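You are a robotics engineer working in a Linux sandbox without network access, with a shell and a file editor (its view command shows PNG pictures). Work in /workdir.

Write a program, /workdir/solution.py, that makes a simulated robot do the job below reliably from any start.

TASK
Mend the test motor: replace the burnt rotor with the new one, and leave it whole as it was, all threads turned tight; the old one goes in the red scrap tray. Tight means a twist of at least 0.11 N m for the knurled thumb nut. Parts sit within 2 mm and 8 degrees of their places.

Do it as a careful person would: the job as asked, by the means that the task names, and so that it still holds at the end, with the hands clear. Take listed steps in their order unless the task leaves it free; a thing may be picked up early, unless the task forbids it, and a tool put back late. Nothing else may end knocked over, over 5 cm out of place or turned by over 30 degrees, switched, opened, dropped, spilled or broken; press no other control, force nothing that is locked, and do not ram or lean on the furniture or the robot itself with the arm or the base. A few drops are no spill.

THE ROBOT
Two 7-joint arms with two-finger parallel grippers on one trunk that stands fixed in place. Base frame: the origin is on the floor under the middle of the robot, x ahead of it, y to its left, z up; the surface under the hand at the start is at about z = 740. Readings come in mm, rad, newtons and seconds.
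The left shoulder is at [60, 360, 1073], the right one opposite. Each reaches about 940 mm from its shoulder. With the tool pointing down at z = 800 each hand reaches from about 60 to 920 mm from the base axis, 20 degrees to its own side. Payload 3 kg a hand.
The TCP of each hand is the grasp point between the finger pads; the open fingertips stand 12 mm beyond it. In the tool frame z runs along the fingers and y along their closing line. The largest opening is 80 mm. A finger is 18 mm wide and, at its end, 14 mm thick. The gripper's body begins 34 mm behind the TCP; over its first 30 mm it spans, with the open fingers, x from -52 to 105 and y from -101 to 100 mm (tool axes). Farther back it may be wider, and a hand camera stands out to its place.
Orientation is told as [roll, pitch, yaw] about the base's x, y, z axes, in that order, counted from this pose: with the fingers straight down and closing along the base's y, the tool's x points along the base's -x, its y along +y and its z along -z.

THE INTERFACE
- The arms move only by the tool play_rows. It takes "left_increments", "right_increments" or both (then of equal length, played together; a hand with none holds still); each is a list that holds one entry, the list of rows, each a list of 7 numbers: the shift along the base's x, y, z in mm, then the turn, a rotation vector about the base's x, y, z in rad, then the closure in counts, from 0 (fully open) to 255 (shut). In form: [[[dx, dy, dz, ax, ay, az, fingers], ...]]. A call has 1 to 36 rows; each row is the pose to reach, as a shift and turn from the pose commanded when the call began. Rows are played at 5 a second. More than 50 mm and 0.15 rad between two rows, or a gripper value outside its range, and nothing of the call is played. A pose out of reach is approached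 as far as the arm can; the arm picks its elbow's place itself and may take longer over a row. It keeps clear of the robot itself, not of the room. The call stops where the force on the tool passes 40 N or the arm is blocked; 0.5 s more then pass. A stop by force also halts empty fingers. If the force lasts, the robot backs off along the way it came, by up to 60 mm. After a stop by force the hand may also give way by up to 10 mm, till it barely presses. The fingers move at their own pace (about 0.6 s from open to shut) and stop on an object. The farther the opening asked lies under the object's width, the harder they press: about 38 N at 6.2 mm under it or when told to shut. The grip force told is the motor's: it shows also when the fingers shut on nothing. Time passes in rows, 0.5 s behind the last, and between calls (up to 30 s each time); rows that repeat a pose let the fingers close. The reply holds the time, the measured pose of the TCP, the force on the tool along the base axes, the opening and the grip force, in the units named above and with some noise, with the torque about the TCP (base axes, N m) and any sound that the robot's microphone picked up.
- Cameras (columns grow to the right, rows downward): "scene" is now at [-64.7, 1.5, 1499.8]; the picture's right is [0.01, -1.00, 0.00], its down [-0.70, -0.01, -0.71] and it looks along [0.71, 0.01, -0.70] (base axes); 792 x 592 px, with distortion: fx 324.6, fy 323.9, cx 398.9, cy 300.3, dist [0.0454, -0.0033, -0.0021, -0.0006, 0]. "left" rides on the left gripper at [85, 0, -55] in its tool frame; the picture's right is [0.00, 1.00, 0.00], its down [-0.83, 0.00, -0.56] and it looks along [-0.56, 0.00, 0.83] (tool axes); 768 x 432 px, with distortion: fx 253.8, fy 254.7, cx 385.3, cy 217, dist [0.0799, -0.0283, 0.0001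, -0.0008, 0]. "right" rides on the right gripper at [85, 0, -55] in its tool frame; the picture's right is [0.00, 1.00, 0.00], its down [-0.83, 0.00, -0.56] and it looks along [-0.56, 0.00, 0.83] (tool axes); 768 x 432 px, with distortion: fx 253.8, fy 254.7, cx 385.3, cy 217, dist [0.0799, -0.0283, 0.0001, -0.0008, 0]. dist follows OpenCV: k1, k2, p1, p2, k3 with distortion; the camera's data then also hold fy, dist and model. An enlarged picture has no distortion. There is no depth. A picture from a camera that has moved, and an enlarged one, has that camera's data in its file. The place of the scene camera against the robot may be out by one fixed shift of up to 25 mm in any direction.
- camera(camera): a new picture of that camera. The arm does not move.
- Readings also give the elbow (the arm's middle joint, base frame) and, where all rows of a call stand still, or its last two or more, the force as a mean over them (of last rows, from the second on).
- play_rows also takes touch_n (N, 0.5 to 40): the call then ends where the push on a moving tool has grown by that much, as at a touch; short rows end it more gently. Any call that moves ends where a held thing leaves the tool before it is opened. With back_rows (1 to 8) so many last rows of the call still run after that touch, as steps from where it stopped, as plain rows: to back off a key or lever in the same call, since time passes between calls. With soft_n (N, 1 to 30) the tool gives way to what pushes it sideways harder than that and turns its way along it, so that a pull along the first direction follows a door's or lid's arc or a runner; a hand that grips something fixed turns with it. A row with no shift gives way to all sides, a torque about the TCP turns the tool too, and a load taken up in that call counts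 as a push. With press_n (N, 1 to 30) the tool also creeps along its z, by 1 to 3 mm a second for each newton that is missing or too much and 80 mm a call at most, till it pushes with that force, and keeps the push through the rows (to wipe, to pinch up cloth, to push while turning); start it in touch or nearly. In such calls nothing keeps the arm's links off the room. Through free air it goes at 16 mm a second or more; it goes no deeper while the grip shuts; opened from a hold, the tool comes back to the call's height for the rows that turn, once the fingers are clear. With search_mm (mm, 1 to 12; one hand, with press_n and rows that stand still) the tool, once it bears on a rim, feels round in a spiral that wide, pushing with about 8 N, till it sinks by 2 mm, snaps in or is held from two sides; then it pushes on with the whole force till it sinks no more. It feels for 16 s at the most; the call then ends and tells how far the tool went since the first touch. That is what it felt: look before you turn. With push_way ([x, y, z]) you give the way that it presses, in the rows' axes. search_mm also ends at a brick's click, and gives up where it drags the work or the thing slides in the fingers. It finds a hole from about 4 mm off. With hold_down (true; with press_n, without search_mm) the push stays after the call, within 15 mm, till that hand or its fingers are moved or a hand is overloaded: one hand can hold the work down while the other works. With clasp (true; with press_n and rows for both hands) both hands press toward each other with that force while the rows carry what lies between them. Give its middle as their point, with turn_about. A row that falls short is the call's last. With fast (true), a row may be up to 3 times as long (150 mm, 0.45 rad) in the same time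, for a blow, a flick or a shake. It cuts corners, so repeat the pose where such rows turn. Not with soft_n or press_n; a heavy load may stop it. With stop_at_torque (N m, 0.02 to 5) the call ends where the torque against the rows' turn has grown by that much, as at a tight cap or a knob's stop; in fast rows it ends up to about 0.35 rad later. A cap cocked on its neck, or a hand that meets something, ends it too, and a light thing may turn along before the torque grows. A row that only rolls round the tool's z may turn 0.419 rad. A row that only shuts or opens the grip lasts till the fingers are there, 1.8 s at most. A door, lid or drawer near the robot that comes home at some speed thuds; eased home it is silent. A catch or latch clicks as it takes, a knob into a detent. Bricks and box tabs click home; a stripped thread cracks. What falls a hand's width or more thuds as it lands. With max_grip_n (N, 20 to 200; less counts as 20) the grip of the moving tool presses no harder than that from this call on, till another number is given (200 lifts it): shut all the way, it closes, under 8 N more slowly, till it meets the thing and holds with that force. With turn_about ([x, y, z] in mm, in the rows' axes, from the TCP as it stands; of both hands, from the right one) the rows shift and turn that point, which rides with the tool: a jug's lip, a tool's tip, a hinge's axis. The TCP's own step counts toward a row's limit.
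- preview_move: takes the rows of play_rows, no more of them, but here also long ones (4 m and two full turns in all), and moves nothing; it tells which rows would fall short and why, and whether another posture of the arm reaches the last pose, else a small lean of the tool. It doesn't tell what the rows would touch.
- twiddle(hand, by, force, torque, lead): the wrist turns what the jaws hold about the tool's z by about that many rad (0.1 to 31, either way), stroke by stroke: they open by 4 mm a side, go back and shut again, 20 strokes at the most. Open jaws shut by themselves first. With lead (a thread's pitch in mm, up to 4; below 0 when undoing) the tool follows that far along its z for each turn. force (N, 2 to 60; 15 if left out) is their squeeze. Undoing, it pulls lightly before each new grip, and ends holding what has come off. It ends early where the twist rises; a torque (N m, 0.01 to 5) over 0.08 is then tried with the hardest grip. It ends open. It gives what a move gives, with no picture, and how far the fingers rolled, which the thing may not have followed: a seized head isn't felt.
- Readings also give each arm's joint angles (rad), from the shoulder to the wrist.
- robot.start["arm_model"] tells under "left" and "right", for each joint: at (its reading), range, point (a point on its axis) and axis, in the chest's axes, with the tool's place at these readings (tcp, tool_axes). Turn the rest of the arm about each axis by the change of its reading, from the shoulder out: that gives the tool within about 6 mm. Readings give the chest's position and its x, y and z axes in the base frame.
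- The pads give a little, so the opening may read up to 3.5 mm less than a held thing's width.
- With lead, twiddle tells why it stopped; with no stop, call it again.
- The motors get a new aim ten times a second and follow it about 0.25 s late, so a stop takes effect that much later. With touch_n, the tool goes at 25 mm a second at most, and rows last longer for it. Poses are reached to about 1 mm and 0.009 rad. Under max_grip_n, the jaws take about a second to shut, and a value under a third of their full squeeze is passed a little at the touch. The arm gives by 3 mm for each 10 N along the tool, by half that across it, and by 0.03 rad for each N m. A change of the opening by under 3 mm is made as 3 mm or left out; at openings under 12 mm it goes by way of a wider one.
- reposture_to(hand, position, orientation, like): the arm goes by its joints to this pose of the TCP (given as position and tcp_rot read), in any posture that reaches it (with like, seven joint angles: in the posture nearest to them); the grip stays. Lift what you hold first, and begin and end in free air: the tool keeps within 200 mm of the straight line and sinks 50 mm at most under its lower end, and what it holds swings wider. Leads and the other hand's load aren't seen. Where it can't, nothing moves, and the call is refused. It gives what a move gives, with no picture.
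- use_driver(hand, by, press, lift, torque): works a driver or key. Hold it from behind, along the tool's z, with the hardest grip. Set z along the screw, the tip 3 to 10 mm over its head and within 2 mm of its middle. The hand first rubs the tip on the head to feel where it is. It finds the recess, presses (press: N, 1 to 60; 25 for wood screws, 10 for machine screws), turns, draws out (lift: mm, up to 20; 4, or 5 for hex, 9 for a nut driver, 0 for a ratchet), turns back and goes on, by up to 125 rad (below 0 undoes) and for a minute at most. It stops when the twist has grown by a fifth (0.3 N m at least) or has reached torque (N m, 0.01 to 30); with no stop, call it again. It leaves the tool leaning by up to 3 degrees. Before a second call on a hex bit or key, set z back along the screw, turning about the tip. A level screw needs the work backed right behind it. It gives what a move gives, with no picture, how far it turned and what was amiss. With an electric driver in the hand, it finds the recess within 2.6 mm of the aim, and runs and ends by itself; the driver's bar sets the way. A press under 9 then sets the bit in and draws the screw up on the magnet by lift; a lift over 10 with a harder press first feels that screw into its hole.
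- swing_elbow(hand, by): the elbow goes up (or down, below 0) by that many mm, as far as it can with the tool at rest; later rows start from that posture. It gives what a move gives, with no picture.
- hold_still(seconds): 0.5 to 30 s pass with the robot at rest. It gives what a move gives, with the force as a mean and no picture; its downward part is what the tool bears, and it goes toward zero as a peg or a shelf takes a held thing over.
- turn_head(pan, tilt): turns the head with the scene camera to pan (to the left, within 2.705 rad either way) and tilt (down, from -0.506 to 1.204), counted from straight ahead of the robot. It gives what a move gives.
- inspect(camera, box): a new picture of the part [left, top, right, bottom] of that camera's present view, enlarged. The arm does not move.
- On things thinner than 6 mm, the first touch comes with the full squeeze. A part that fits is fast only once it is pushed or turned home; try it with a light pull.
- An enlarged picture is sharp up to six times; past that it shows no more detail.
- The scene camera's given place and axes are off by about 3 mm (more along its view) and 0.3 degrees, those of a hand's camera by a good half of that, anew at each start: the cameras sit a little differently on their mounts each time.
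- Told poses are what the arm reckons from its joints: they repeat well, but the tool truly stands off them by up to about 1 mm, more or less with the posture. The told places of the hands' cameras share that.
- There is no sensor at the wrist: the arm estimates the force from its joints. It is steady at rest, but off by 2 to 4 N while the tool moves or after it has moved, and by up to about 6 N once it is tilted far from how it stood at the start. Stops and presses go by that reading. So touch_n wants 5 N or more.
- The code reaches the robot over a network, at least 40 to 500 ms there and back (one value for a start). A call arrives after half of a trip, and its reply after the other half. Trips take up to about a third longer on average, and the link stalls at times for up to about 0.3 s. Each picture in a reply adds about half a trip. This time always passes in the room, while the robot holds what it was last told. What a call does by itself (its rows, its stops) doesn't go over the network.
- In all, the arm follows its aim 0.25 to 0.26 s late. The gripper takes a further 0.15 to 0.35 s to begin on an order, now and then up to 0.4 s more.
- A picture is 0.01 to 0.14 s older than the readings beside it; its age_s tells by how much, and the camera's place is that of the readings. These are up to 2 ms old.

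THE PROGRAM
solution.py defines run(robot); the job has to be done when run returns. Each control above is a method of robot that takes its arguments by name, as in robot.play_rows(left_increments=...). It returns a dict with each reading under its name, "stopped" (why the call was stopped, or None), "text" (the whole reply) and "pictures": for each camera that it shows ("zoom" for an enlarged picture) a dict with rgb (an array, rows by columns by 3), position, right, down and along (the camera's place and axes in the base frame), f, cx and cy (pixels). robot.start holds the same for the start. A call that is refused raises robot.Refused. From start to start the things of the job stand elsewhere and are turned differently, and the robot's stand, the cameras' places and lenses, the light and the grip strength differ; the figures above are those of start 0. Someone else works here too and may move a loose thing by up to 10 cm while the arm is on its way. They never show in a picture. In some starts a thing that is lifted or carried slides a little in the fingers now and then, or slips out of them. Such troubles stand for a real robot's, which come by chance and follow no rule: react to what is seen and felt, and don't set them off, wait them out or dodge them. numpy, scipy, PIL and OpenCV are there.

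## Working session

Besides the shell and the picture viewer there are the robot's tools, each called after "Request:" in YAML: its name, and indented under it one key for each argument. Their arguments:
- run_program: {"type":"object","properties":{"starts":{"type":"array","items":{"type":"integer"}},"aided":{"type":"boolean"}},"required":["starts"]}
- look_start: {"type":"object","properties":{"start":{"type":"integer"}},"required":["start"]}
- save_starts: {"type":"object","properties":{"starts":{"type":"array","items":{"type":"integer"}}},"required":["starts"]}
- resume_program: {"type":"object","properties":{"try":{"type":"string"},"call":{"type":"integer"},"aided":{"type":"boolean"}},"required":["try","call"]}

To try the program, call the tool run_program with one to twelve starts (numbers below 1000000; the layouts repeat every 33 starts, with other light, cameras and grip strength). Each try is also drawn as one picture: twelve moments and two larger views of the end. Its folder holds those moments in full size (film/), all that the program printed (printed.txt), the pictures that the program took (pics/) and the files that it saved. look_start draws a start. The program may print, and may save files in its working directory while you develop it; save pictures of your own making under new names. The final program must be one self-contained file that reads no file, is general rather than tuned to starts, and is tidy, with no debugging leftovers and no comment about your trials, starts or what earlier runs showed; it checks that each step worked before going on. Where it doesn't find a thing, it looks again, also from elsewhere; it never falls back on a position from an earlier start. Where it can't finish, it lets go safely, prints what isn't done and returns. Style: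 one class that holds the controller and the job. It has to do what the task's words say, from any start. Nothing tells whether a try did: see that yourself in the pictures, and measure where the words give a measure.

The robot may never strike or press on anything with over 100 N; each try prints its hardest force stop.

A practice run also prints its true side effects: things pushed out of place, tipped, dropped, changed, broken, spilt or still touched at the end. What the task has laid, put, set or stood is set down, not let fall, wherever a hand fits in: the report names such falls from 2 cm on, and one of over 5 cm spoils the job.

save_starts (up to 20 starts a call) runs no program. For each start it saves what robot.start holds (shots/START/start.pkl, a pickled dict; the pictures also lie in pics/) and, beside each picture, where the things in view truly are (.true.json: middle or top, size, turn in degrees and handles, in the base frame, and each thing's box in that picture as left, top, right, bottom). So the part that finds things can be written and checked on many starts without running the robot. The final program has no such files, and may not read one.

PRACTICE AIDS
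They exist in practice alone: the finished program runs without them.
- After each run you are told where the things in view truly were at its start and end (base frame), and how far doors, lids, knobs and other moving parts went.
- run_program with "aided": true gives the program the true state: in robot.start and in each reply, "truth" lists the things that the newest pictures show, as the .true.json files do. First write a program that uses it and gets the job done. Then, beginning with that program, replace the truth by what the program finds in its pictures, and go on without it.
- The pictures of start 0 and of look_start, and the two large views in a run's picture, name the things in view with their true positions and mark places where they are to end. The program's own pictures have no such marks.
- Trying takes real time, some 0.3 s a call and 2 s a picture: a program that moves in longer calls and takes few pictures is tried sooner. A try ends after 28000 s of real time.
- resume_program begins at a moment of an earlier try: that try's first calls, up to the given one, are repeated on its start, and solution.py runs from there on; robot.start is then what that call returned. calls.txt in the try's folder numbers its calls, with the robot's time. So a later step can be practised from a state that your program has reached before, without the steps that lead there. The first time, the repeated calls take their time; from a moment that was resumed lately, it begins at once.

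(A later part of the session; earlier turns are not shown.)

```bash
cd /workdir/dev; cat src/a_head.py src/b_parts.py
```

```text
"""Mend the test motor: change its burnt rotor for the new one and close it up again.

Lengths are in mm and angles in rad, in the robot's base frame. A pose is a pair (p, R).
Things are found by fitting their shapes to the pictures of the hand cameras. A step that goes
wrong raises RuntimeError; it is taken up again once all that was lost has been found.
"""
from types import SimpleNamespace

import cv2
import numpy as np
from scipy.spatial.transform import Rotation

HANDS = ("left", "right")
SIDE = {"left": 1, "right": -1}
TABLE = 740.0
UP = np.array([0.0, 0.0, 1.0])
EYE = np.eye(3)
DOWN = np.diag([-1.0, 1.0, -1.0])
FLIP = np.diag([-1.0, -1.0, 1.0])
AHEAD = np.array([750.0, 0.0, TABLE])
REST_POSE = {hand: (np.array([600.0, 440.0 * SIDE[hand], 1080.0]), DOWN) for hand in HANDS}
SURVEY_POSE = {hand: (np.array([585.0, 170.0 * SIDE[hand], 1080.0]), DOWN) for hand in HANDS}


# ---- Geometry

def unit(v):
    v = np.asarray(v, float)
    return v / np.linalg.norm(v, axis=-1, keepdims=True)


def turn(rotvec):
    return Rotation.from_rotvec(rotvec).as_matrix()


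def rotvec(R):
    return Rotation.from_matrix(R).as_rotvec()


def wrap(angle):
    return (angle + np.pi) % (2 * np.pi) - np.pi


def level(angle):
    return np.stack([np.cos(angle), np.sin(angle), np.zeros_like(angle)], -1)


def swing(a, b):
    """The rotation vector that takes one direction to another by the shortest way."""
    axis = np.cross(a, b)
    size = np.linalg.norm(axis)
    return axis * np.arctan2(size, a @ b) / max(size, 1e-9)


def upright(yaw):
    """The tool pointing down."""
    return turn(UP * yaw) @ DOWN


def slanted(azimuth, tilt):
    """The tool coming in from the side of the azimuth, with its camera on that side."""
    return turn(UP * azimuth) @ turn([0, tilt, 0]) @ FLIP @ DOWN


def compose(a, b):
    return a[0] + a[1] @ b[0], a[1] @ b[1]


def stacked(poses):
    """Many poses as one pair of arrays."""
    return tuple(map(np.array, zip(*poses)))


def inverse(pose):
    return -pose[1].T @ pose[0], pose[1].T


def raised(pose, by):
    return pose[0] + UP * by, pose[1]


def backed(pose, by):
    return pose[0] - pose[1][..., 2] * by, pose[1]


def apart(a, b):
    """The distance between two poses and the angle between their z axes."""
    return np.linalg.norm(a[0] - b[0]), np.linalg.norm(swing(a[1][:, 2], b[1][:, 2]))


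def lean_and_yaw(R):
    """Splits a tool orientation so that R = turn(lean) @ upright(yaw)."""
    lean = swing(-UP, R[:, 2])
    rest = turn(-lean) @ R @ DOWN
    return lean, np.arctan2(rest[1, 0], rest[0, 0])


def line(start, end, laps=0, step=40.0):
    """Poses from start to end, one row apart; laps adds whole turns of the wrist."""
    (lean0, yaw0), (lean1, yaw1) = lean_and_yaw(start[1]), lean_and_yaw(end[1])
    shift, lean, yaw = end[0] - start[0], lean1 - lean0, wrap(yaw1 - yaw0) + 2 * np.pi * laps
    count = int(max(np.linalg.norm(shift) / step, (np.linalg.norm(lean) + abs(yaw)) / 0.14)) + 1
    return [(start[0] + shift * f, turn(lean0 + lean * f) @ upright(yaw0 + yaw * f))
            for f in np.arange(1, count + 1) / count]


def boxes(*corners):
    """Boxes from pairs of opposite corners; the rows of one are middle, half sizes and three axes."""
    low, high = np.array(corners, float).transpose(1, 0, 2)
    return np.array([[(a + b) / 2, np.abs(b - a) / 2, *EYE] for a, b in zip(low, high)])


def placed(shape, p, R):
    """The boxes of a shape at one pose or at many."""
    out = np.einsum("...ij,bkj->...bki", R, shape)
    out[..., 0, :] += np.asarray(p)[..., None, :]
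    out[..., 1, :] = shape[:, 1]
    return out


def heights(b):
    """The lowest and the highest z of each box."""
    half = (np.abs(b[..., 2:, 2]) * b[..., 1, :]).sum(-1)
    return b[..., 0, 2] - half, b[..., 0, 2] + half


def box_gap(a, b):
    """The widest gap along a separating axis between each box of a and each of b; rough from 20 mm on."""
    axes = b[:, 2:].reshape(-1, 3).T
    reach = (np.abs(a[..., 2:, :] @ axes) * a[..., 1, :, None]).sum(-2) + b[:, 1].ravel()
    gaps = np.abs(a[..., 0, :] @ axes - (b[:, 2:] @ b[:, 0, :, None]).ravel()) - reach
    gaps = gaps.reshape(*a.shape[:-2], len(b), 3).max(-1)
    close = np.nonzero(gaps < 20)
    a, b = a[close[:-1]], b[close[-1]]
    axes = np.concatenate([a[:, 2:], np.cross(a[:, 2:, None], b[:, None, 2:]).reshape(-1, 9, 3)], 1)
    size = np.linalg.norm(axes, axis=-1)
    reach = sum(np.abs(axes @ box[:, 2:].swapaxes(1, 2)) @ box[:, 1, :, None] for box in (a, b))
    gap = (np.abs(axes @ (b[:, 0] - a[:, 0])[..., None]) - reach)[..., 0]
    gaps[close] = np.maximum(gaps[close], np.where(size > 1e-3, gap / np.maximum(size, 1e-3), -np.inf).max(-1))
    return gaps


def point_gap(p, b):
    """The signed distance from each point to each box."""
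    along = p @ b[:, 2:].reshape(-1, 3).T - (b[:, 2:] @ b[:, 0, :, None]).ravel()
    d = np.abs(along).reshape(*p.shape[:-1], len(b), 3) - b[:, 1]
    return np.linalg.norm(np.maximum(d, 0), axis=-1) + np.minimum(d.max(-1), 0)


# ---- The robot's shape

def hand_boxes(opening):
    """The hand with its camera and, after these, the fingers, in the tool frame."""
    return boxes(((-24, -101, -60), (24, 101, -34)), ((-33, -101, -126), (33, 101, -60)),
                 ((-52, -25, -100), (-20, 25, -45)), ((62, -22, -85), (105, 22, -34)), ((20, -10, -105), (80, 10, -50)),
                 *[((-wide, side * opening / 2, back), (wide, side * (opening / 2 + thick), front)) for side in (-1, 1)
                   for wide, thick, back, front in ((9, 14, -8, 12), (10, 21, -20, -8), (11, 27, -34, -20))])


def headroom_lacking(opening, p, R, floor=TABLE):
    """How much higher each pose of the tool has to be for the hand to clear the table and the fingers a floor."""
    low = heights(placed(hand_boxes(opening), p, R))[0]
    return np.maximum(np.maximum(TABLE + 4 - low[:, :5].min(1), np.maximum(floor, TABLE) + 1.5 - low[:, 5:].min(1)), 0)


# Balls round the right arm: the joint each follows, its place from the wrist with all joints at zero, its radius.
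LINKS = np.array([(3, 82, 0, -384, 72), (3, 40, 0, -330, 62), (4, 0, 0, -265, 57), (4, 0, 10, -210, 56),
                  (4, 0, 45, -160, 48), (4, 0, 70, -120, 42), (4, 0, 85, -80, 40), (4, 0, 85, -40, 45),
                  (4, 0, 80, 0, 52), (5, 0, 10, 0, 56), (5, -44, 0, -10, 55), (5, -88, 0, -45, 48),
                  (5, -88, 0, 20, 48), (6, -88, 0, 70, 47), (6, -148, 0, 85, 30), (6, -28, 0, 85, 30)])


# ---- The things

MAT, RED, COPPER, BRASS, PALE, DARK, STEEL, PRINT, ANY = range(9)


def block(colour, low, high, R=EYE):
    """A convex piece is a colour, a lower and an upper ring of corners, and the box round them."""
    ring = [(low[0], low[1]), (high[0], low[1]), (high[0], high[1]), (low[0], high[1])]
    rings = np.array([[(*corner, z) for corner in ring] for z in (low[2], high[2])], float)
    return moved([(colour, rings, boxes((low, high))[0])], (0, 0, 0), R)


def disc(colour, low, high, radius, upper_radius=None, at=(0, 0)):
    ring = level(np.arange(20) * np.pi / 10)
    rings = np.array([ring * r * 1.008 + (*at, z) for z, r in ((low, radius), (high, upper_radius or radius))])
    return [(colour, rings, boxes((rings.min((0, 1)), rings.max((0, 1))))[0])]


def moved(pieces, p, R=EYE):
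    return [(colour, rings @ R.T + p, placed(box[None], p, R)[0]) for colour, rings, box in pieces]


def paired(pieces):
    return pieces + moved(pieces, (0, 0, 0), FLIP)


def solid(pieces):
    """The faces, edges and boxes of a thing that is made of convex pieces."""
    normals, corners, ends, sides, sharp, first = [], [], [], [], [], []
    for _, (low, high), _ in pieces:
        n, start = len(low), len(normals)
        first.append(start)
        floor = unit(np.cross(low[2] - low[0], low[1] - low[0]))
        normals += [*unit(np.cross(np.roll(low, -1, 0) - low, high - low)), floor, -floor]
        corners += [*low, low[0], high[0]]
        for i in range(n):
            ends += [(low[i - 1], low[i]), (high[i - 1], high[i]), (low[i], high[i])]
            sides += [(start + (i - 1) % n, start + other) for other in (n, n + 1, i)]
            sharp += [True, True, n == 4]
    return SimpleNamespace(normals=np.array(normals), offsets=np.multiply(normals, corners).sum(1), first=first,
                           ends=np.array(ends), sides=np.array(sides), sharp=np.array(sharp),
                           colours=np.array([piece[0] for piece in pieces]),
                           boxes=np.array([piece[2] for piece in pieces]),
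                           radius=np.linalg.norm(ends, axis=-1).max())


def rotor(winding):
    return (disc(STEEL, -42, 54.3, 2.3) + disc(PALE, -31.2, -25, 5) + disc(winding, -25, -22.5, 5, 11)
            + disc(winding, -22.5, -16.3, 11, 13.3) + disc(STEEL, -16.3, 16.3, 14)
            + disc(winding, 16.3, 23.3, 13.3, 11.2) + disc(winding, 23.3, 26.2, 11.2, 5) + disc(winding, 26.2, 39.5, 7))


def foot(shape, R):
    """How high a shape's origin stands when it rests on a flat top with these axes."""
    return -(shape.ends @ R[2]).min()


def grip(p, R, width, cost=0.0, skew=np.zeros(3)):
    """The tool's pose in a part's frame as the fingers come, turned by a skew, and once they have squared the part
    between them. Parts are fitted with the grips that cost less than 1."""
    p, angle = np.array(p, float), np.linalg.norm(skew)
    opening = width / np.cos(angle) + 18 * np.tan(angle) + (9 if angle else 12)
    return SimpleNamespace(pose=(p, turn(skew) @ R), shut=(p, R), width=width, opening=opening,
                           cost=cost + bool(angle) + 3 * angle)


def pinch(point, back, azimuth, tilt, roll, width, cost, skew=np.zeros(3)):
    """A grip that comes at a point from the side of the azimuth, with the TCP so far short of it."""
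    R = slanted(azimuth, tilt) @ turn(UP * roll)
    return grip(point - R[:, 2] * back, R, width, cost, skew)


def skews(axes, *angles):
    return [np.zeros(3)] + [EYE[axis] * angle * way for axis in axes for angle in angles for way in (1, -1)]


def usable(name, grips):
    """Those of the grips in which the part is in the way of neither hand nor fingers, the cheapest first."""
    def gap(grip):
        return box_gap(placed(hand_boxes(grip.width + 4), *grip.shut), SHAPES[name].boxes).min()

    return sorted((grip for grip in grips if gap(grip) > 0.2), key=lambda grip: grip.cost)


# Each thing's frame has z up as it stands in use. The studs lie along the motor's y.
STUD, PITCH, THREAD = 33.0, 0.8, 4.9
TIGHT = 0.11
STROKE = 5.2
# The height of the TCP over a tight nut's middle at which turning fingers pass over the bearing and the shaft.
TURNING = 12.0
LEAD = PITCH * STROKE / (2 * np.pi)
# The angle by which a nut turns from the start of its thread to its seat.
TURNS = 2 * np.pi * THREAD / PITCH
NUTS = ("left nut", "right nut")
BIG_THINGS = ("leaflet", "tray", "holder")
SEATS = {"burnt rotor": (0, 0, 52.3), "new rotor": (0, 0, 52.3), "bridge": (0, 0, 102),
         "left nut": (0, STUD, 108.5), "right nut": (0, -STUD, 108.5)}
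LYING = turn([0, -np.pi / 2, 0])
PIECES = {
    "table": block(MAT, (0, -560, -40), (1090, 560, 0)) + block(ANY, (0, -1500, -40), (1800, 1500, -0.1)),
    "leaflet": (block(PRINT, (-3, -210, 0), (0, 210, 306), turn([0, -0.518, 0]))
                + block(PRINT, (-193, -210, 0), (-151, 210, 255))),
    "tray": (block(RED, (-65, -80, 0), (65, 80, 3))
             + paired(block(RED, (60, -80, 0), (65, 80, 40)) + block(RED, (-65, 75, 0), (65, 80, 40))
                      + block(RED, (60, -86, 35), (71, 86, 40)) + block(RED, (-71, 75, 35), (71, 86, 40)))),
    "holder": block(PALE, (-30, -35, 0), (30, 35, 16)) + disc(DARK, 15, 16.1, 3),
    "base": (block(PALE, (-47.5, -61, 0), (47.5, 61, 8))
             + paired(block(BRASS, (16, -48, 8), (22, 48, 16)) + block(BRASS, (-22, 42, 8), (22, 48, 16)))),
    "motor": (block(PALE, (-14, -41, 8), (14, 41, 16)) + block(STEEL, (-10, -28, 16), (10, 28, 32))
              + disc(DARK, 32, 70, 25) + disc(DARK, 69, 70.1, 16)
              + paired(moved(disc(COPPER, -10.5, 10.5, 3.3), (20.5, 0, 75.5), turn([np.pi / 2, 0, 0]))
                       + disc(STEEL, 16, 99, 2.4, at=(0, STUD)) + disc(PALE, 99, 105.8, 2.5, at=(0, STUD))
                       + disc(PALE, 105.8, 107, 2.5, 1.4, (0, STUD)))),
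    "bridge": (block(PALE, (-12, -41, -8), (12, 41, 0)) + disc(COPPER, 0, 3, 8) + disc(STEEL, 2, 3.1, 2.7)
               + paired(block(STEEL, (-8, 17, -32), (8, 25, -8)) + disc(STEEL, -8.1, 0.1, 3.1, at=(0, STUD)))),
    "burnt rotor": rotor(DARK),
    "new rotor": rotor(COPPER),
    **{nut: disc(BRASS, -3.5, 6.5, 8.7) + disc(BRASS, -6.5, -3.5, 5.5) + disc(ANY, -6.55, 6.55, 2.8)
       for nut in NUTS},
}
PIECES["whole"] = PIECES["base"] + PIECES["motor"] + [
    piece for name in ("bridge", *NUTS) for piece in moved(PIECES[name], SEATS[name])]
SHAPES = {name: solid(pieces) for name, pieces in PIECES.items()}
# The colour by which each thing is picked out.
KEYS = {"leaflet": PRINT, "tray": RED, "whole": BRASS, "holder": PALE, "bridge": PALE,
        "burnt rotor": DARK, "new rotor": COPPER, **{nut: BRASS for nut in NUTS}}
# Heights over the seat at which each kind of part is clear of the motor, and is about to enter it.
LIFTS = {"nut": (25, 12), "rotor": (115, 62), "bridge": (45, 20)}
# How much higher than meant each kind of part may be gripped.
RISES = {"nut": 7, "rotor": 9, "bridge": 7}
# Turns that leave each kind of part as it is.
SAME = {"nut": turn(np.outer(np.arange(24) * np.pi / 12, UP)), "rotor": turn(np.outer(np.arange(48) * np.pi / 24, UP)),
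        "bridge": EYE[None]}
QUARTER, ROLLS = np.pi / 2, (0, np.pi)
GRIPS = {
    "nut": [grip((0, 0, 8.5), DOWN, 18)]
    + [pinch((0, 0, 1.5), 5, 0, tilt, roll, 18, 1) for tilt in np.arange(1, 19) * np.pi / 18 for roll in ROLLS]
    + [pinch((0, 0, 0), 5, 0, QUARTER, roll + QUARTER, 13, 3) for roll in ROLLS],
    "rotor": [grip((2, 0, 44), slanted(0, np.pi / 4), 14)] + usable("new rotor", [
        pinch((0, 0, z), 0, 0, QUARTER + tilt, roll, width, 1 + abs(z) / 15 + 2 * abs(tilt), skew)
        for z, width in ((0, 28), (10, 28), (-10, 28), (39, 14), (-42, 5), (50, 5)) for roll in ROLLS
        for skew in skews([0], 0.2, 0.4, 0.6) for tilt in (0, 0.25, -0.25, 0.5, -0.5, 0.8, -0.8)]),
    "bridge": usable("bridge", [
        pinch((0, y, -4), 4, QUARTER, tilt, roll, 24, 3 * abs(np.sin(tilt / 2)) + abs(y) / 10, skew)
        for y in (0, 15, -15, 28, -28) for tilt in np.arange(-7, 9) * np.pi / 8 for roll in ROLLS
        for skew in skews([1], 0.3) + skews([2], 0.3, 0.6)[1:]])
    + [pinch((0, 0, -26), 8, side, tilt, roll, 50, 2, skew)
       for side in ROLLS for tilt in np.arange(1.1, 3.2, 0.17) for roll in ROLLS for skew in skews([0, 2], 0.3)]
    + [pinch((0, y, -2.5), 4, side + tilt, QUARTER, roll + QUARTER, width, 3, skew)
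       for y, width in ((0, 11), (36, 8), (-36, 8)) for side in ROLLS for tilt in (0, 0.3, -0.3, 0.6, -0.6)
       for roll in ROLLS for skew in skews([0], 0.3, 0.6) + skews([1], 0.3)[1:]],
}
# The ways each kind of part lies on a flat top, each with a grip that takes it on towards the first of them.
RESTS = {"nut": [(EYE, GRIPS["nut"][0]), (LYING, pinch((0, 0, 1.5), 5, 0, 0.7, 0, 18, 1)),
                 (DOWN, pinch((0, 0, 1.5), 5, 0, 2.27, 0, 18, 1))],
         "rotor": [(LYING, GRIPS["rotor"][0])],
         "bridge": [(EYE, GRIPS["bridge"][0])]
         + [(turn([0, -1.43 * np.cos(side), 0]), pinch((0, 0, -26), 8, side, 1.1, np.pi, 50, 2)) for side in ROLLS]
         + [(DOWN, pinch((0, 0, -26), 8, 0, 2.63, np.pi, 50, 2))]}
# How far each kind of part may lean when it is let go, and still falls into its rest.
LEANS = {"nut": (0, 0.35, -0.35), "rotor": (0, 0.3, 0.5), "bridge": (0, 0.2, -0.2)}


def kind(name):
    return name.split()[-1]


def squared(name, pose):
    """A part's pose as seen, less what can't be seen well: a slight lean, and a round part's roll."""
    p, R = pose
    axis = UP * np.sign(R[2, 2]) if abs(R[2, 2]) > 0.99 else R[:, 2]
    if kind(name) == "bridge":
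        return p, turn(swing(R[:, 2], axis)) @ R
    x = unit(UP - axis * axis[2] + [1e-6, 0, 0])
    return p, np.column_stack([x, np.cross(axis, x), axis])


def leaned(name, poses):
    """The poses in which a part may be let go to come to rest in one of the given ones."""
    return [(p + UP * (foot(SHAPES[name], R @ tip) - foot(SHAPES[name], R)), R @ tip)
            for tip in turn(np.outer(LEANS[kind(name)], [0, 1, 0])) for p, R in poses]
```

```bash
cd /workdir/dev; cat src/b_sight.py src/c_motion.py
```

```text
# ---- Pictures

def optics(picture):
    """The camera's data of a picture, with pixel centres at whole numbers."""
    return SimpleNamespace(place=np.array(picture["position"], float),
                           axes=np.array([picture["right"], picture["down"], picture["along"]], float),
                           focal=np.array([picture["f"], picture.get("fy", picture["f"])]),
                           middle=np.array([picture["cx"], picture["cy"]]) - 0.5,
                           dist=picture.get("dist", (0, 0)), size=np.array(picture["rgb"].shape[1::-1]))


def mounted(view, pose):
    """The same view with its camera at a pose."""
    return SimpleNamespace(**{**vars(view), "place": pose[0], "axes": pose[1].T})


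def project(view, points):
    """The pixels of points, and their depths."""
    seen = (points - view.place) @ view.axes.T
    depth = seen[..., 2]
    flat = seen[..., :2] / np.maximum(depth, 1.0)[..., None]
    square = np.minimum((flat ** 2).sum(-1, keepdims=True), 2.5)
    return flat * (1 + view.dist[0] * square + view.dist[1] * square ** 2) * view.focal + view.middle, depth


def rays(view, pixels):
    """The ways from the camera through pixels, per unit of depth."""
    bent = (pixels - view.middle) / view.focal
    flat = bent
    for _ in range(4):
        square = np.minimum((flat ** 2).sum(-1, keepdims=True), 2.5)
        flat = bent / (1 + view.dist[0] * square + view.dist[1] * square ** 2)
    return flat @ view.axes[:2] + view.axes[2]


def cast(origin, ways, scene):
    """For each ray the depth, the colour and the number of the first (shape, p, R) of the scene that it meets."""
    depth, colour, which = np.full(len(ways), np.inf), np.full(len(ways), ANY), np.full(len(ways), -1)
    for number, (shape, p, R) in enumerate(scene):
        near = np.flatnonzero(np.linalg.norm(np.cross(unit(ways), p - origin), axis=1) < shape.radius)
        normals = shape.normals @ R.T
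        slope = ways[near] @ normals.T + 1e-12
        reach = (shape.offsets - normals @ (origin - p)) / slope
        enter = np.maximum.reduceat(np.where(slope < 0, reach, -np.inf), shape.first, 1)
        leave = np.minimum.reduceat(np.where(slope > 0, reach, np.inf), shape.first, 1)
        enter[(enter > leave) | (enter < 0)] = np.inf
        nearer = enter.min(1) < depth[near]
        near, enter = near[nearer], enter[nearer]
        depth[near], colour[near], which[near] = enter.min(1), shape.colours[enter.argmin(1)], number
    return depth, colour, which


def outline(view, shape, p, R, spacing):
    """Points about so far apart on the shape's edges that face the camera, and the edges' ways."""
    facing = (shape.normals @ (R.T @ (view.place - p)) > shape.offsets)[shape.sides]
    a, b = (shape.ends[(facing[:, 0] != facing[:, 1]) | facing[:, 0] & shape.sharp] @ R.T + p).swapaxes(0, 1)
    ends = np.cumsum(np.linalg.norm(b - a, axis=1))
    along = np.arange(spacing / 2, ends[-1], spacing)
    edge = np.searchsorted(ends, along)
    way = unit(b - a)[edge]
    return b[edge] - way * (ends[edge] - along)[:, None], way


def ramp(value, none, full):
    return np.clip((value - none) / (full - none), 0, 1)


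def tones(rgb):
    """Warmth, greenness and brightness; a colour cast shifts each by a constant."""
    red, green, blue = np.log(rgb + 6.0).transpose(2, 0, 1)
    return np.dstack([red - blue, green - (red + blue) / 2, (red + green + blue) / 3])


def mat_tones(view):
    """The tones of the bench mat, from a view in which it fills most of the bench ahead."""
    ways = rays(view, np.stack(np.meshgrid(*(np.arange(0, n, 4) for n in view.size)), -1))
    on_top = view.place + ways * (TABLE - view.place[2]) / ways[..., 2:]
    return np.median(tones(view.rgb)[::4, ::4][(np.abs(on_top[..., :2] - (850, 0)) < (200, 500)).all(-1)], 0)


def colour_shares(rgb, mat):
    """How well each pixel goes with each colour, from 0 to 1, given the tones of the bench mat."""
    warmth, green, bright = (tones(rgb) - mat).transpose(2, 0, 1)
    thing, strong = ramp(warmth, 0.18, 0.36), ramp(warmth, 0.7, 1.0)
    hue = green / np.maximum(warmth - 0.5, 0.3)
    red, grey = ramp(hue, -0.2, -0.4), thing * (1 - strong)
    glare = ramp(rgb[..., 0], 235, 250) * ramp(rgb[..., 1] - rgb[..., 2], 8, 20)
    return np.dstack([1 - thing, strong * red, strong * (1 - red) * ramp(hue, 0.24, 0.17),
                      np.maximum(ramp(warmth, 0.5, 0.75) * ramp(hue, 0.12, 0.2), glare), grey * ramp(bright, -0.5, -0.1),
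                      grey * ramp(bright, 0.3, -0.1), grey, thing, np.ones_like(grey)]).astype(np.float32)


def inside(view, pixels, depth, margin=0):
    return (depth > 20) & (pixels >= margin).all(-1) & (pixels <= view.size - 1 - margin).all(-1)


def nearest(view, pixels):
    """The row and the column of each point in the picture."""
    column, row = np.moveaxis(np.clip(pixels + 0.5, 0, view.size - 1).astype(int), -1, 0)
    return row, column


def backdrop(view, scene, stride=3):
    """The depth at each pixel if only the scene were there, and how well the picture goes with that."""
    grid = np.stack(np.meshgrid(*(np.arange(n)[1::stride] for n in view.size)), -1)
    depth, colour, which = cast(view.place, rays(view, grid.reshape(-1, 2)), scene + view.own)
    depth[(which < 0) | (which >= len(scene))] = 0
    rows, columns = (np.minimum(np.arange(n) // stride, m - 1) for n, m in zip(view.size[::-1], grid.shape))
    depth, colour = (a.reshape(grid.shape[:2])[rows][:, columns] for a in (depth, colour))
    return depth, np.take_along_axis(view.shares, colour[..., None], 2)[..., 0]


def skin(shape, R, rng, count):
    """Points on what shows of a shape's lowest 120 mm from above and in front, and their colours."""
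    points, colours = [], []
    corners = shape.ends.reshape(-1, 3) @ R.T
    for eye in (level(np.arange(6) * np.pi / 3) * 0.8 + UP) * 2000:
        ways = unit(rng.uniform(corners.min(0), corners.max(0), (3 * count, 3)) - eye)
        depth, colour, which = cast(eye, ways, [(shape, np.zeros(3), R)])
        points.append(eye + ways[which == 0] * depth[which == 0, None])
        colours.append(colour[which == 0])
    points, colours = np.concatenate(points), np.concatenate(colours)
    order = rng.permutation(np.flatnonzero((points[:, 2] < 120) & (points[:, 0] > -100)))[:count]
    return points[order], colours[order]


def search(views, scene, shape, key, rests, allowed, free):
    """Likely poses of a shape, best first. Trials start from the rests (a height and axes, turned about the
    vertical) at pixels of the key colour that the scene doesn't account for; free ones may then rise and tip."""
    rng = np.random.default_rng(0)
    behind = [backdrop(view, scene) for view in views]
    spread = np.array([1, 1, free, free, free, 1]) * np.repeat([shape.radius / 2, 1], 3)

    def evidence(p, R, points, colours):
        world = p[:, None] + points @ R.swapaxes(1, 2)
        weight, total = np.where(colours == key, 2.0, 1.0), 0.0
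        for view, (far, explained) in zip(views, behind):
            pixels, depth = project(view, world)
            at = nearest(view, pixels)
            gain = 1.7 * view.shares[(*at, colours)] - 0.7 - explained[at]
            total = total + (gain * (inside(view, pixels, depth) & (depth < far[at] + 5))) @ weight
        return np.where(allowed(p, R), total / weight.sum() / len(views), -9.0)

    found = []
    for height, rest in rests:
        points, colours = skin(shape, rest, rng, 500 if shape.radius > 200 else 150)
        p, R = np.zeros((0, 3)), np.zeros((0, 3, 3))
        for view, (far, explained) in zip(views, behind):
            seeds = np.argwhere((view.shares[..., key] - explained > 0.5) & (far > 0))[:, ::-1]
            if len(seeds) and key in colours:
                count = 6000 // len(views)
                ways, yaws = rays(view, rng.choice(seeds, count)), turn(rng.uniform(-np.pi, np.pi, (count, 1)) * UP)
                spots = (yaws @ rng.choice(points[colours == key], count)[..., None])[..., 0]
                places = view.place + ways * ((height + spots[:, 2] - view.place[2]) / ways[:, 2])[:, None] - spots
                keep = allowed(places, yaws)
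                p, R = np.concatenate([p, places[keep]]), np.concatenate([R, yaws[keep]])
        marks = evidence(p, R, points, colours)
        for _ in range(3):
            if not len(p) or marks.max() < -0.5:
                break
            at, axes = p[marks.argmax()], R[marks.argmax()]
            marks[(np.linalg.norm(p - at, axis=1) < shape.radius) & (R[:, :, 0] @ axes[:, 0] > 0.7)] = -9
            for size in 0.25 * 0.8 ** np.arange(12):
                steps = np.vstack([np.zeros(6), size * spread * rng.normal(size=(80, 6))])
                near_p, near_R = at + steps[:, :3], turn(steps[:, 3:]) @ axes
                gains = evidence(near_p, near_R, points, colours)
                at, axes = near_p[gains.argmax()], near_R[gains.argmax()]
            found.append((gains.max(), (at, axes @ rest)))
    return [pose for mark, pose in sorted(found, key=lambda entry: -entry[0])[:5] if mark > 0]


def edges(view, scene, shape, p, R, reach):
    """Looks for the shape's edges within reach of their places. For each point it returns how a change of pose
    moves it, how far off the edge is, how clear that edge is, and whether two colours should meet there."""
    scale = max(np.linalg.norm(p - view.place), 50) / view.focal[0]
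    points, ways = outline(view, shape, p, R, max(3 * scale, shape.radius / 80))
    pixels, depth = project(view, points)
    scene = scene + view.own + [(shape, p, R)]
    keep = np.flatnonzero(inside(view, pixels, depth, 4))
    keep = keep[cast(view.place, (points[keep] - view.place) / depth[keep, None], scene)[0] > depth[keep] - 0.3]
    if not len(keep):
        return np.zeros((0, 6)), *np.zeros((3, 0))
    points, ways, pixels = points[keep], ways[keep], pixels[keep]
    across = unit((project(view, points + 0.1 * ways)[0] - pixels + 1e-9) @ [[0, 1], [-1, 0]])
    slope = np.stack([((project(view, points + 0.1 * axis)[0] - pixels) * across).sum(1) * 10 for axis in EYE], 1)
    pitch = 1 / np.linalg.norm(slope, axis=1)
    colours = [cast(view.place, rays(view, pixels + side * across), scene)[1] for side in (-1.5, 1.5)]
    steps = np.arange(-int(reach / scale) - 5, int(reach / scale) + 6)
    lines = pixels[:, None] + steps[:, None] * across[:, None]
    rgb = cv2.remap(view.rgb, lines.astype(np.float32), None, cv2.INTER_LINEAR, borderMode=cv2.BORDER_REPLICATE)
    first, second = (view.shares[(*nearest(view, lines), colour[:, None])] for colour in colours)
    contrast = np.linalg.norm(rgb[:, 2:] - rgb[:, :-2], axis=-1)[:, 1:-1] / np.sqrt(rgb.sum(-1) + 30)[:, 2:-2]
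    index = np.arange(len(points))
    agrees = first[:, :-4] * second[:, 4:]
    best = (np.sqrt(contrast) * (agrees + 0.15) * np.exp(-(steps[2:-2] / steps[-1]) ** 2))[:, 1:-1].argmax(1) + 1
    for _ in range(2):
        best = np.clip(best + contrast[index[:, None], best[:, None] + [-1, 0, 1]].argmax(1) - 1, 1, len(steps) - 6)
    before, peak, after = contrast[index[:, None], best[:, None] + [-1, 0, 1]].T
    off = steps[best + 2] + np.clip((after - before) / np.maximum(4 * peak - 2 * before - 2 * after, 1e-6), -1, 1)
    clear = ramp(peak, 0.15, 0.8) * (peak >= np.maximum(before, after)) * (0.8 * agrees[index, best] + 0.2)
    return (np.c_[slope, np.cross(points - p, slope)] * pitch[:, None], off * pitch, clear,
            (colours[0] != colours[1]).astype(float))


def fit(views, scene, shape, pose, spread, reach=4.0, axes=EYE):
    """Fits a shape to the edges in the views; spread is the doubt in the pose's shift and turn, by these axes.
    Returns the pose and the share of its outline that was found."""
    p, R = pose
    axes = np.kron(np.eye(2), axes)
    trust = axes / np.square(spread) @ axes.T
    pixel = min(np.linalg.norm(p - view.place) / view.focal[0] for view in views)
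    for reach in reach * np.array([1, 0.6, 0.3, 0.15]):
        effect, off, clear, border = map(np.concatenate, zip(*(edges(view, scene, shape, p, R, reach) for view in views)))
        weight = clear * (0.4 + 0.6 * border) * 30 / max(len(off), 150) / max(pixel, 0.2) ** 2
        step, strayed = np.zeros(6), np.r_[p - pose[0], rotvec(R @ pose[1].T)]
        for width in max(reach, 2 * pixel) * np.array([1, 0.7, 0.5, 0.4]):
            rows = effect.T * weight / (1 + ((off - effect @ step) / width) ** 2) ** 2
            step = np.linalg.solve(rows @ effect + trust, rows @ off - trust @ strayed)
        p, R = p + step[:3], turn(step[3:]) @ R
    found = clear * (np.abs(off - effect @ step) < 0.5 + 1.5 * pixel)
    share = 0.5 + 0.5 * border
    return (p, R), found @ share / max(share.sum(), 15)


def pad_shape(opening):
    """The sides of the pads and their backing that face the hand's camera."""
    return solid([piece for side in (-1, 1) for colour, inner, outer in ((DARK, 0, 9.4), (PALE, 9.4, 14.2))
                  for low, high in [sorted((side * (opening / 2 + inner), side * (opening / 2 + outer)))]
                  for piece in block(colour, (8.9, low, -6), (9, high, 8.9))])


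def finger_shape(opening):
    return solid(paired(block(DARK, (-9, opening / 2, -6), (9, opening / 2 + 14.5, 10))
                        + block(PALE, (-11, opening / 2, -60), (11, 75, -6))))


class MotorRepair:
    def __init__(self, robot):
        self.robot = robot
        self.state = robot.start
        self.arms = {hand: self.arm_model(hand) for hand in HANDS}
        self.cameras = {hand: self.camera_model(hand) for hand in HANDS}
        self.aim = {hand: self.pose(hand) for hand in HANDS}
        self.free_moves = {hand: 1 for hand in HANDS}
        self.opening = {hand: 50.0 for hand in HANDS}
        self.held = {hand: None for hand in HANDS}
        self.working = HANDS[0]
        self.things = {"table": (UP * TABLE, EYE)}
        self.missing = {name: (AHEAD, EYE) for name in ("leaflet", "tray", "whole", "holder", "new rotor")}
        self.turned = {nut: TURNS for nut in NUTS}
        self.laid = set()
        self.failed = []

    # ---- The arms' model

    def arm_model(self, hand):
        told = self.robot.start["arm_model"][hand]
        chest, axes = np.array(self.state["chest position"]), np.array(self.state["chest axes"])
        arm = {"at": np.array(told["at"]), "range": np.array(told["range"]),
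               "point": told["point"] @ axes + chest, "axis": unit(told["axis"] @ axes),
               "tcp": told["tcp"] @ axes + chest, "tool": (told["tool_axes"] @ axes).T}
        arm["middle"] = arm["range"][6].mean()
        R, t = self.chain(arm, np.zeros(7))
        balls = R[5] @ arm["point"][5] + t[5] + LINKS[:, 1:4] * [1, -SIDE[hand], 1]
        arm["balls"] = np.einsum("kji,kj->ki", R[LINKS[:, 0]], balls - t[LINKS[:, 0]])
        return arm

    @staticmethod
    def chain(arm, q):
        """How each link has turned and shifted from the model's posture at the joint angles q."""
        steps = turn((arm["axis"] * (q - arm["at"])[..., None]).reshape(-1, 3)).reshape(*q.shape, 3, 3)
        R, t = [EYE], [np.zeros(3)]
        for i in range(7):
            R.append(R[-1] @ steps[..., i, :, :])
            t.append(t[-1] + (R[-2] - R[-1]) @ arm["point"][i])
        return np.stack(R[1:], -3), np.stack(t[1:], -2)

    def balls(self, hand, q):
        R, t = self.chain(self.arms[hand], q)
        link = LINKS[:, 0]
        return np.einsum("...kij,kj->...ki", R[..., link, :, :], self.arms[hand]["balls"]) + t[..., link, :]

    def miss(self, hand, q, p, R):
        """The way from the tool to the pose (in m and rad) and what each joint does to the tool."""
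        arm = self.arms[hand]
        turns, shifts = self.chain(arm, q)
        last = turns[..., 6, :, :]
        tcp = last @ arm["tcp"] + shifts[..., 6, :]
        axes = np.einsum("...kij,kj->...ki", turns, arm["axis"])
        points = np.einsum("...kij,kj->...ki", turns, arm["point"]) + shifts
        error = np.concatenate([(p - tcp) / 1000, rotvec(R @ (last @ arm["tool"]).swapaxes(-1, -2))], -1)
        return error, np.concatenate([np.cross(axes, tcp[..., None, :] - points) / 1000, axes], -1)

    @staticmethod
    def joint_step(error, effect):
        step = (effect @ np.linalg.solve(effect.swapaxes(-1, -2) @ effect + 1e-5 * np.eye(6), error[..., None]))[..., 0]
        return step * 0.3 / np.maximum(np.abs(step).max(-1, keepdims=True), 0.3)

    def joint_room(self, hand, q):
        """How far the posture is from a joint's end, a stretched elbow and a straight wrist."""
        low, high = self.arms[hand]["range"].T
        return np.minimum(np.minimum(q - low, high - q).min(-1), np.minimum(q[..., 3] - 0.55, q[..., 5] - 0.25))

    def postures(self, hand, p, R):
        """Joint angles with the elbow up for many poses, and their joint room (below 0: out of reach)."""
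        arm = self.arms[hand]
        q = np.tile([0, 0.6, 0, 1.5, 0, 1.0, 0], (len(p), 1))
        out = p - arm["point"][0]
        q[:, 0] = np.arctan2(out[:, 1], out[:, 0]) * arm["axis"][0, 2]
        error, effect = self.miss(hand, q, p, R)
        q[:, 6] = (error[:, 3:] * effect[:, 6, 3:]).sum(1)
        for _ in range(25):
            error, effect = self.miss(hand, q, p, R)
            effect[:, 2] = 0
            q += self.joint_step(error, effect)
            q[:, 3] = np.maximum(q[:, 3], 0.55)
        q[:, 6] = arm["middle"] + wrap(q[:, 6] - arm["middle"])
        return q, np.where(np.abs(error).max(1) < 5e-4, self.joint_room(hand, q), -1.0)

    def trace(self, hand, q, poses):
        """The joint angles that the robot will take along the poses, or None where it can't follow."""
        path = []
        for p, R in poses:
            for _ in range(3):
                error, effect = self.miss(hand, q, p, R)
                q = q + self.joint_step(error, effect)
            if np.abs(error).max() > 2e-3 or self.joint_room(hand, q) < -0.02:
                return None
            path.append(q)

    # ---- Clearance

    def scene(self, *skip):
        return [(SHAPES[name], *pose) for name, pose in self.things.items() if name not in skip]

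    def obstacles(self, *skip):
        return np.concatenate([placed(shape.boxes, p, R) for shape, p, R in self.scene(*skip)])

    def arm_boxes(self, hand):
        balls = list(zip(self.balls(hand, self.joints(hand)), LINKS[:, 4]))[2::2]
        return np.concatenate([placed(hand_boxes(80), *self.pose(hand)),
                               boxes(*[(middle - radius, middle + radius) for middle, radius in balls])])

    def arm_gap(self, hand, q, around):
        """The arm's least gap in each posture; it counts a third, as the arm's shape is less sure."""
        return (point_gap(self.balls(hand, q), around).min(-1) - LINKS[:, 4]).min(-1) / 3

    @staticmethod
    def tool_gap(shape, p, R, around, bonus=0.0):
        """The least gap of boxes that ride with the tool at each pose; one to what lies wholly beneath gets the bonus."""
        near = around[point_gap(p, around).min(0) < 200]
        if not len(near):
            return np.full(len(p), 99.0)
        shape = placed(shape, p, R)
        beneath = heights(near)[1] < heights(shape)[0][..., None] - 1
        return (box_gap(shape, near) + bonus * beneath).min((1, 2))

    def rate(self, hand, poses, opening, *skip, least=0.0):
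        """A mark for each of the tool's poses, about the clearance in mm, and the wrist's angle there."""
        p, R = poses
        marks, wrists, around = np.full(len(p), -99.0), np.zeros(len(p)), self.obstacles(*skip)
        for i in range(0, len(p), 200):
            gaps = self.tool_gap(hand_boxes(opening), p[i:i + 200], R[i:i + 200], around, 10.0)
            ok = np.flatnonzero(gaps > least)
            if len(ok):
                q, room = self.postures(hand, p[i + ok], R[i + ok])
                reach = np.minimum(self.arm_gap(hand, q, around), 50 * room)
                marks[i + ok], wrists[i + ok] = np.where(reach > 1, np.minimum(gaps[ok], reach), -99), q[:, 6]
        return marks, wrists

    def rate_with_ways(self, hand, poses, opening, *skip, least=0.0):
        """Like rate, but for the ways to each pose as well, along the tool and from above."""
        marks, wrists = self.rate(hand, poses, opening, *skip, least=least)
        ok = np.flatnonzero(marks > least)
        tools = poses[0][ok], poses[1][ok]
        ways = [np.concatenate(parts) for parts in zip(backed(tools, 25), backed(tools, 50), raised(tools, 40))]
        marks[ok] = np.minimum(marks[ok], self.rate(hand, ways, opening, *skip, least=least)[0].reshape(3, -1).min(0))
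        return marks, wrists

    # ---- Moving

    def call(self, control, **arguments):
        self.state = getattr(self.robot, control)(**arguments)
        return self.state["stopped"]

    def pose(self, hand):
        return (np.array(self.state[hand + "_position"], float),
                Rotation.from_euler("xyz", self.state[hand + "_tcp_rot"]).as_matrix() @ DOWN)

    def joints(self, hand):
        return np.array(self.state[hand + "_joint angles"], float)

    def width(self, hand):
        return self.state[hand + "_gripper_width"]

    def row(self, hand, shift=(0, 0, 0), spin=(0, 0, 0)):
        return [*map(float, shift), *map(float, spin), float(np.clip((80 - self.opening[hand]) * 255 / 80, 0, 255))]

    def reset_aim(self, hand):
        self.aim[hand], self.free_moves[hand] = self.pose(hand), 1

    def rows(self, hand, rows, **options):
        """Plays rows and keeps track of the pose commanded, which the measured one scatters round."""
        p, R = self.aim[hand]
        p, R = p + rows[-1][:3], turn(rows[-1][3:6]) @ R
        stopped = self.call("play_rows", **{hand + "_increments": [rows]}, **options)
        at, axes = self.pose(hand)
        if stopped or "press_n" in options or np.linalg.norm(at - p) > 2:
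            self.reset_aim(hand)
        else:
            share = max(1 / self.free_moves[hand], 0.2)
            self.aim[hand] = p + share * (at - p), turn(share * rotvec(axes @ R.T)) @ R
            self.free_moves[hand] += 1
        load = self.held[hand]
        if load and (self.width(hand) < load.width / 2 or "left the tool" in (stopped or "")):
            self.held[hand] = None
            self.lose(load.name, compose((at, axes), inverse(load.pose)), "has slipped from the fingers")
        return stopped

    def play(self, hand, poses, **options):
        """Goes through the poses. A stop is a fault, unless a touch was reckoned with."""
        for i in range(0, len(poses), 21):
            at, axes = self.aim[hand]
            stopped = self.rows(hand, [self.row(hand, p - at, rotvec(R @ axes.T)) for p, R in poses[i:i + 21]], **options)
            if stopped and "touch_n" in options:
                return
            if stopped:
                self.missing.update({name: self.things[name] for name in BIG_THINGS if name in self.things})
                raise RuntimeError("the %s arm was stopped: %s" % (hand, stopped))

    def move(self, hand, pose, step=40.0, **options):
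        self.play(hand, line(self.aim[hand], pose, step=step), **options)

    def feel(self, hand, pose, step=3.0):
        """Goes slowly to a pose, but no farther than a touch; returns the distance left."""
        self.move(hand, pose, step, touch_n=10)
        return apart(self.pose(hand), pose)[0]

    def jaws(self, hand, opening):
        self.opening[hand] = opening
        self.rows(hand, [self.row(hand)])

    def route(self, hand, goal):
        """The lowest way to the pose that is clear of everything, or None."""
        start, q, load = self.aim[hand], self.joints(hand), self.held[hand]
        shape, step = hand_boxes(max(self.opening[hand], self.width(hand))), 25.0 if load else 40.0
        if load:
            shape = np.concatenate([shape, placed(SHAPES[load.name].boxes, *inverse(load.pose))])
        around = np.concatenate([self.obstacles(), self.arm_boxes(HANDS[hand == "left"])])
        best, best_gap = None, 0.0
        lowest = max(start[0][2], goal[0][2])
        above = [TABLE + height for height in (70, 110, 145, 190, 240, 330, 400) if TABLE + height > lowest + 10]
        for height in [None, lowest] + above:
            for laps in (0, 1, -1):
                if height is None:
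                    poses = line(start, goal, laps, step)
                else:
                    up, over = ((np.append(p[:2], height), R) for p, R in (start, goal))
                    poses = line(start, up, 0, step) + line(up, over, laps, step) + line(over, goal, 0, step)
                path = self.trace(hand, q, poses)
                if path is None:
                    continue
                gaps = np.minimum(self.arm_gap(hand, np.vstack([q, path]), around),
                                  self.tool_gap(shape, *stacked([start] + poses), around))
                clear = gaps[1:].min() >= min(gaps[0] - 0.5, max(gaps[-1] - 0.5, -4), 0)
                gap = clear * (gaps.min() - min(gaps[0], gaps[-1], 15.0) + 15.0)
                if gap >= 14:
                    return poses
                if gap > best_gap:
                    best, best_gap = poses, gap
                break
        return best

    def untangle(self, hand):
        """Takes an arm up and then, by its joints, to the rest pose with the elbow up."""
        p, R = REST_POSE[hand]
        self.move(hand, raised(self.aim[hand], max(p[2] - self.aim[hand][0][2], 0)))
        if self.aim[hand][0][2] > p[2] - 20:
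            like = self.postures(hand, p[None], R[None])[0][0]
            self.call("reposture_to", hand=hand, position=p.tolist(), orientation=[0, 0, 0], like=like.tolist())
            self.reset_aim(hand)

    def travel(self, hand, *goals):
        """Goes through free air to the first of the poses that it finds a way to, and returns its number."""
        for attempt in range(3):
            if abs(self.joints(hand)[2]) > 0.35:
                self.call("swing_elbow", hand=hand, by=300)
            for number, goal in enumerate(goals[:6]):
                poses = self.route(hand, goal)
                if poses:
                    self.play(hand, poses)
                    return number
            if attempt == 0:
                self.play(hand, self.route(hand, REST_POSE[hand]) or line(self.aim[hand], raised(self.aim[hand], 40)))
            elif attempt == 1:
                self.untangle(hand)
        raise RuntimeError("the %s arm finds no clear way" % hand)

    def take_turn(self, hand):
        """Gets the other arm out of the way."""
        other, self.working = HANDS[hand == "left"], hand
        if apart(self.aim[other], REST_POSE[other])[0] > 20:
            self.travel(other, REST_POSE[other])
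```

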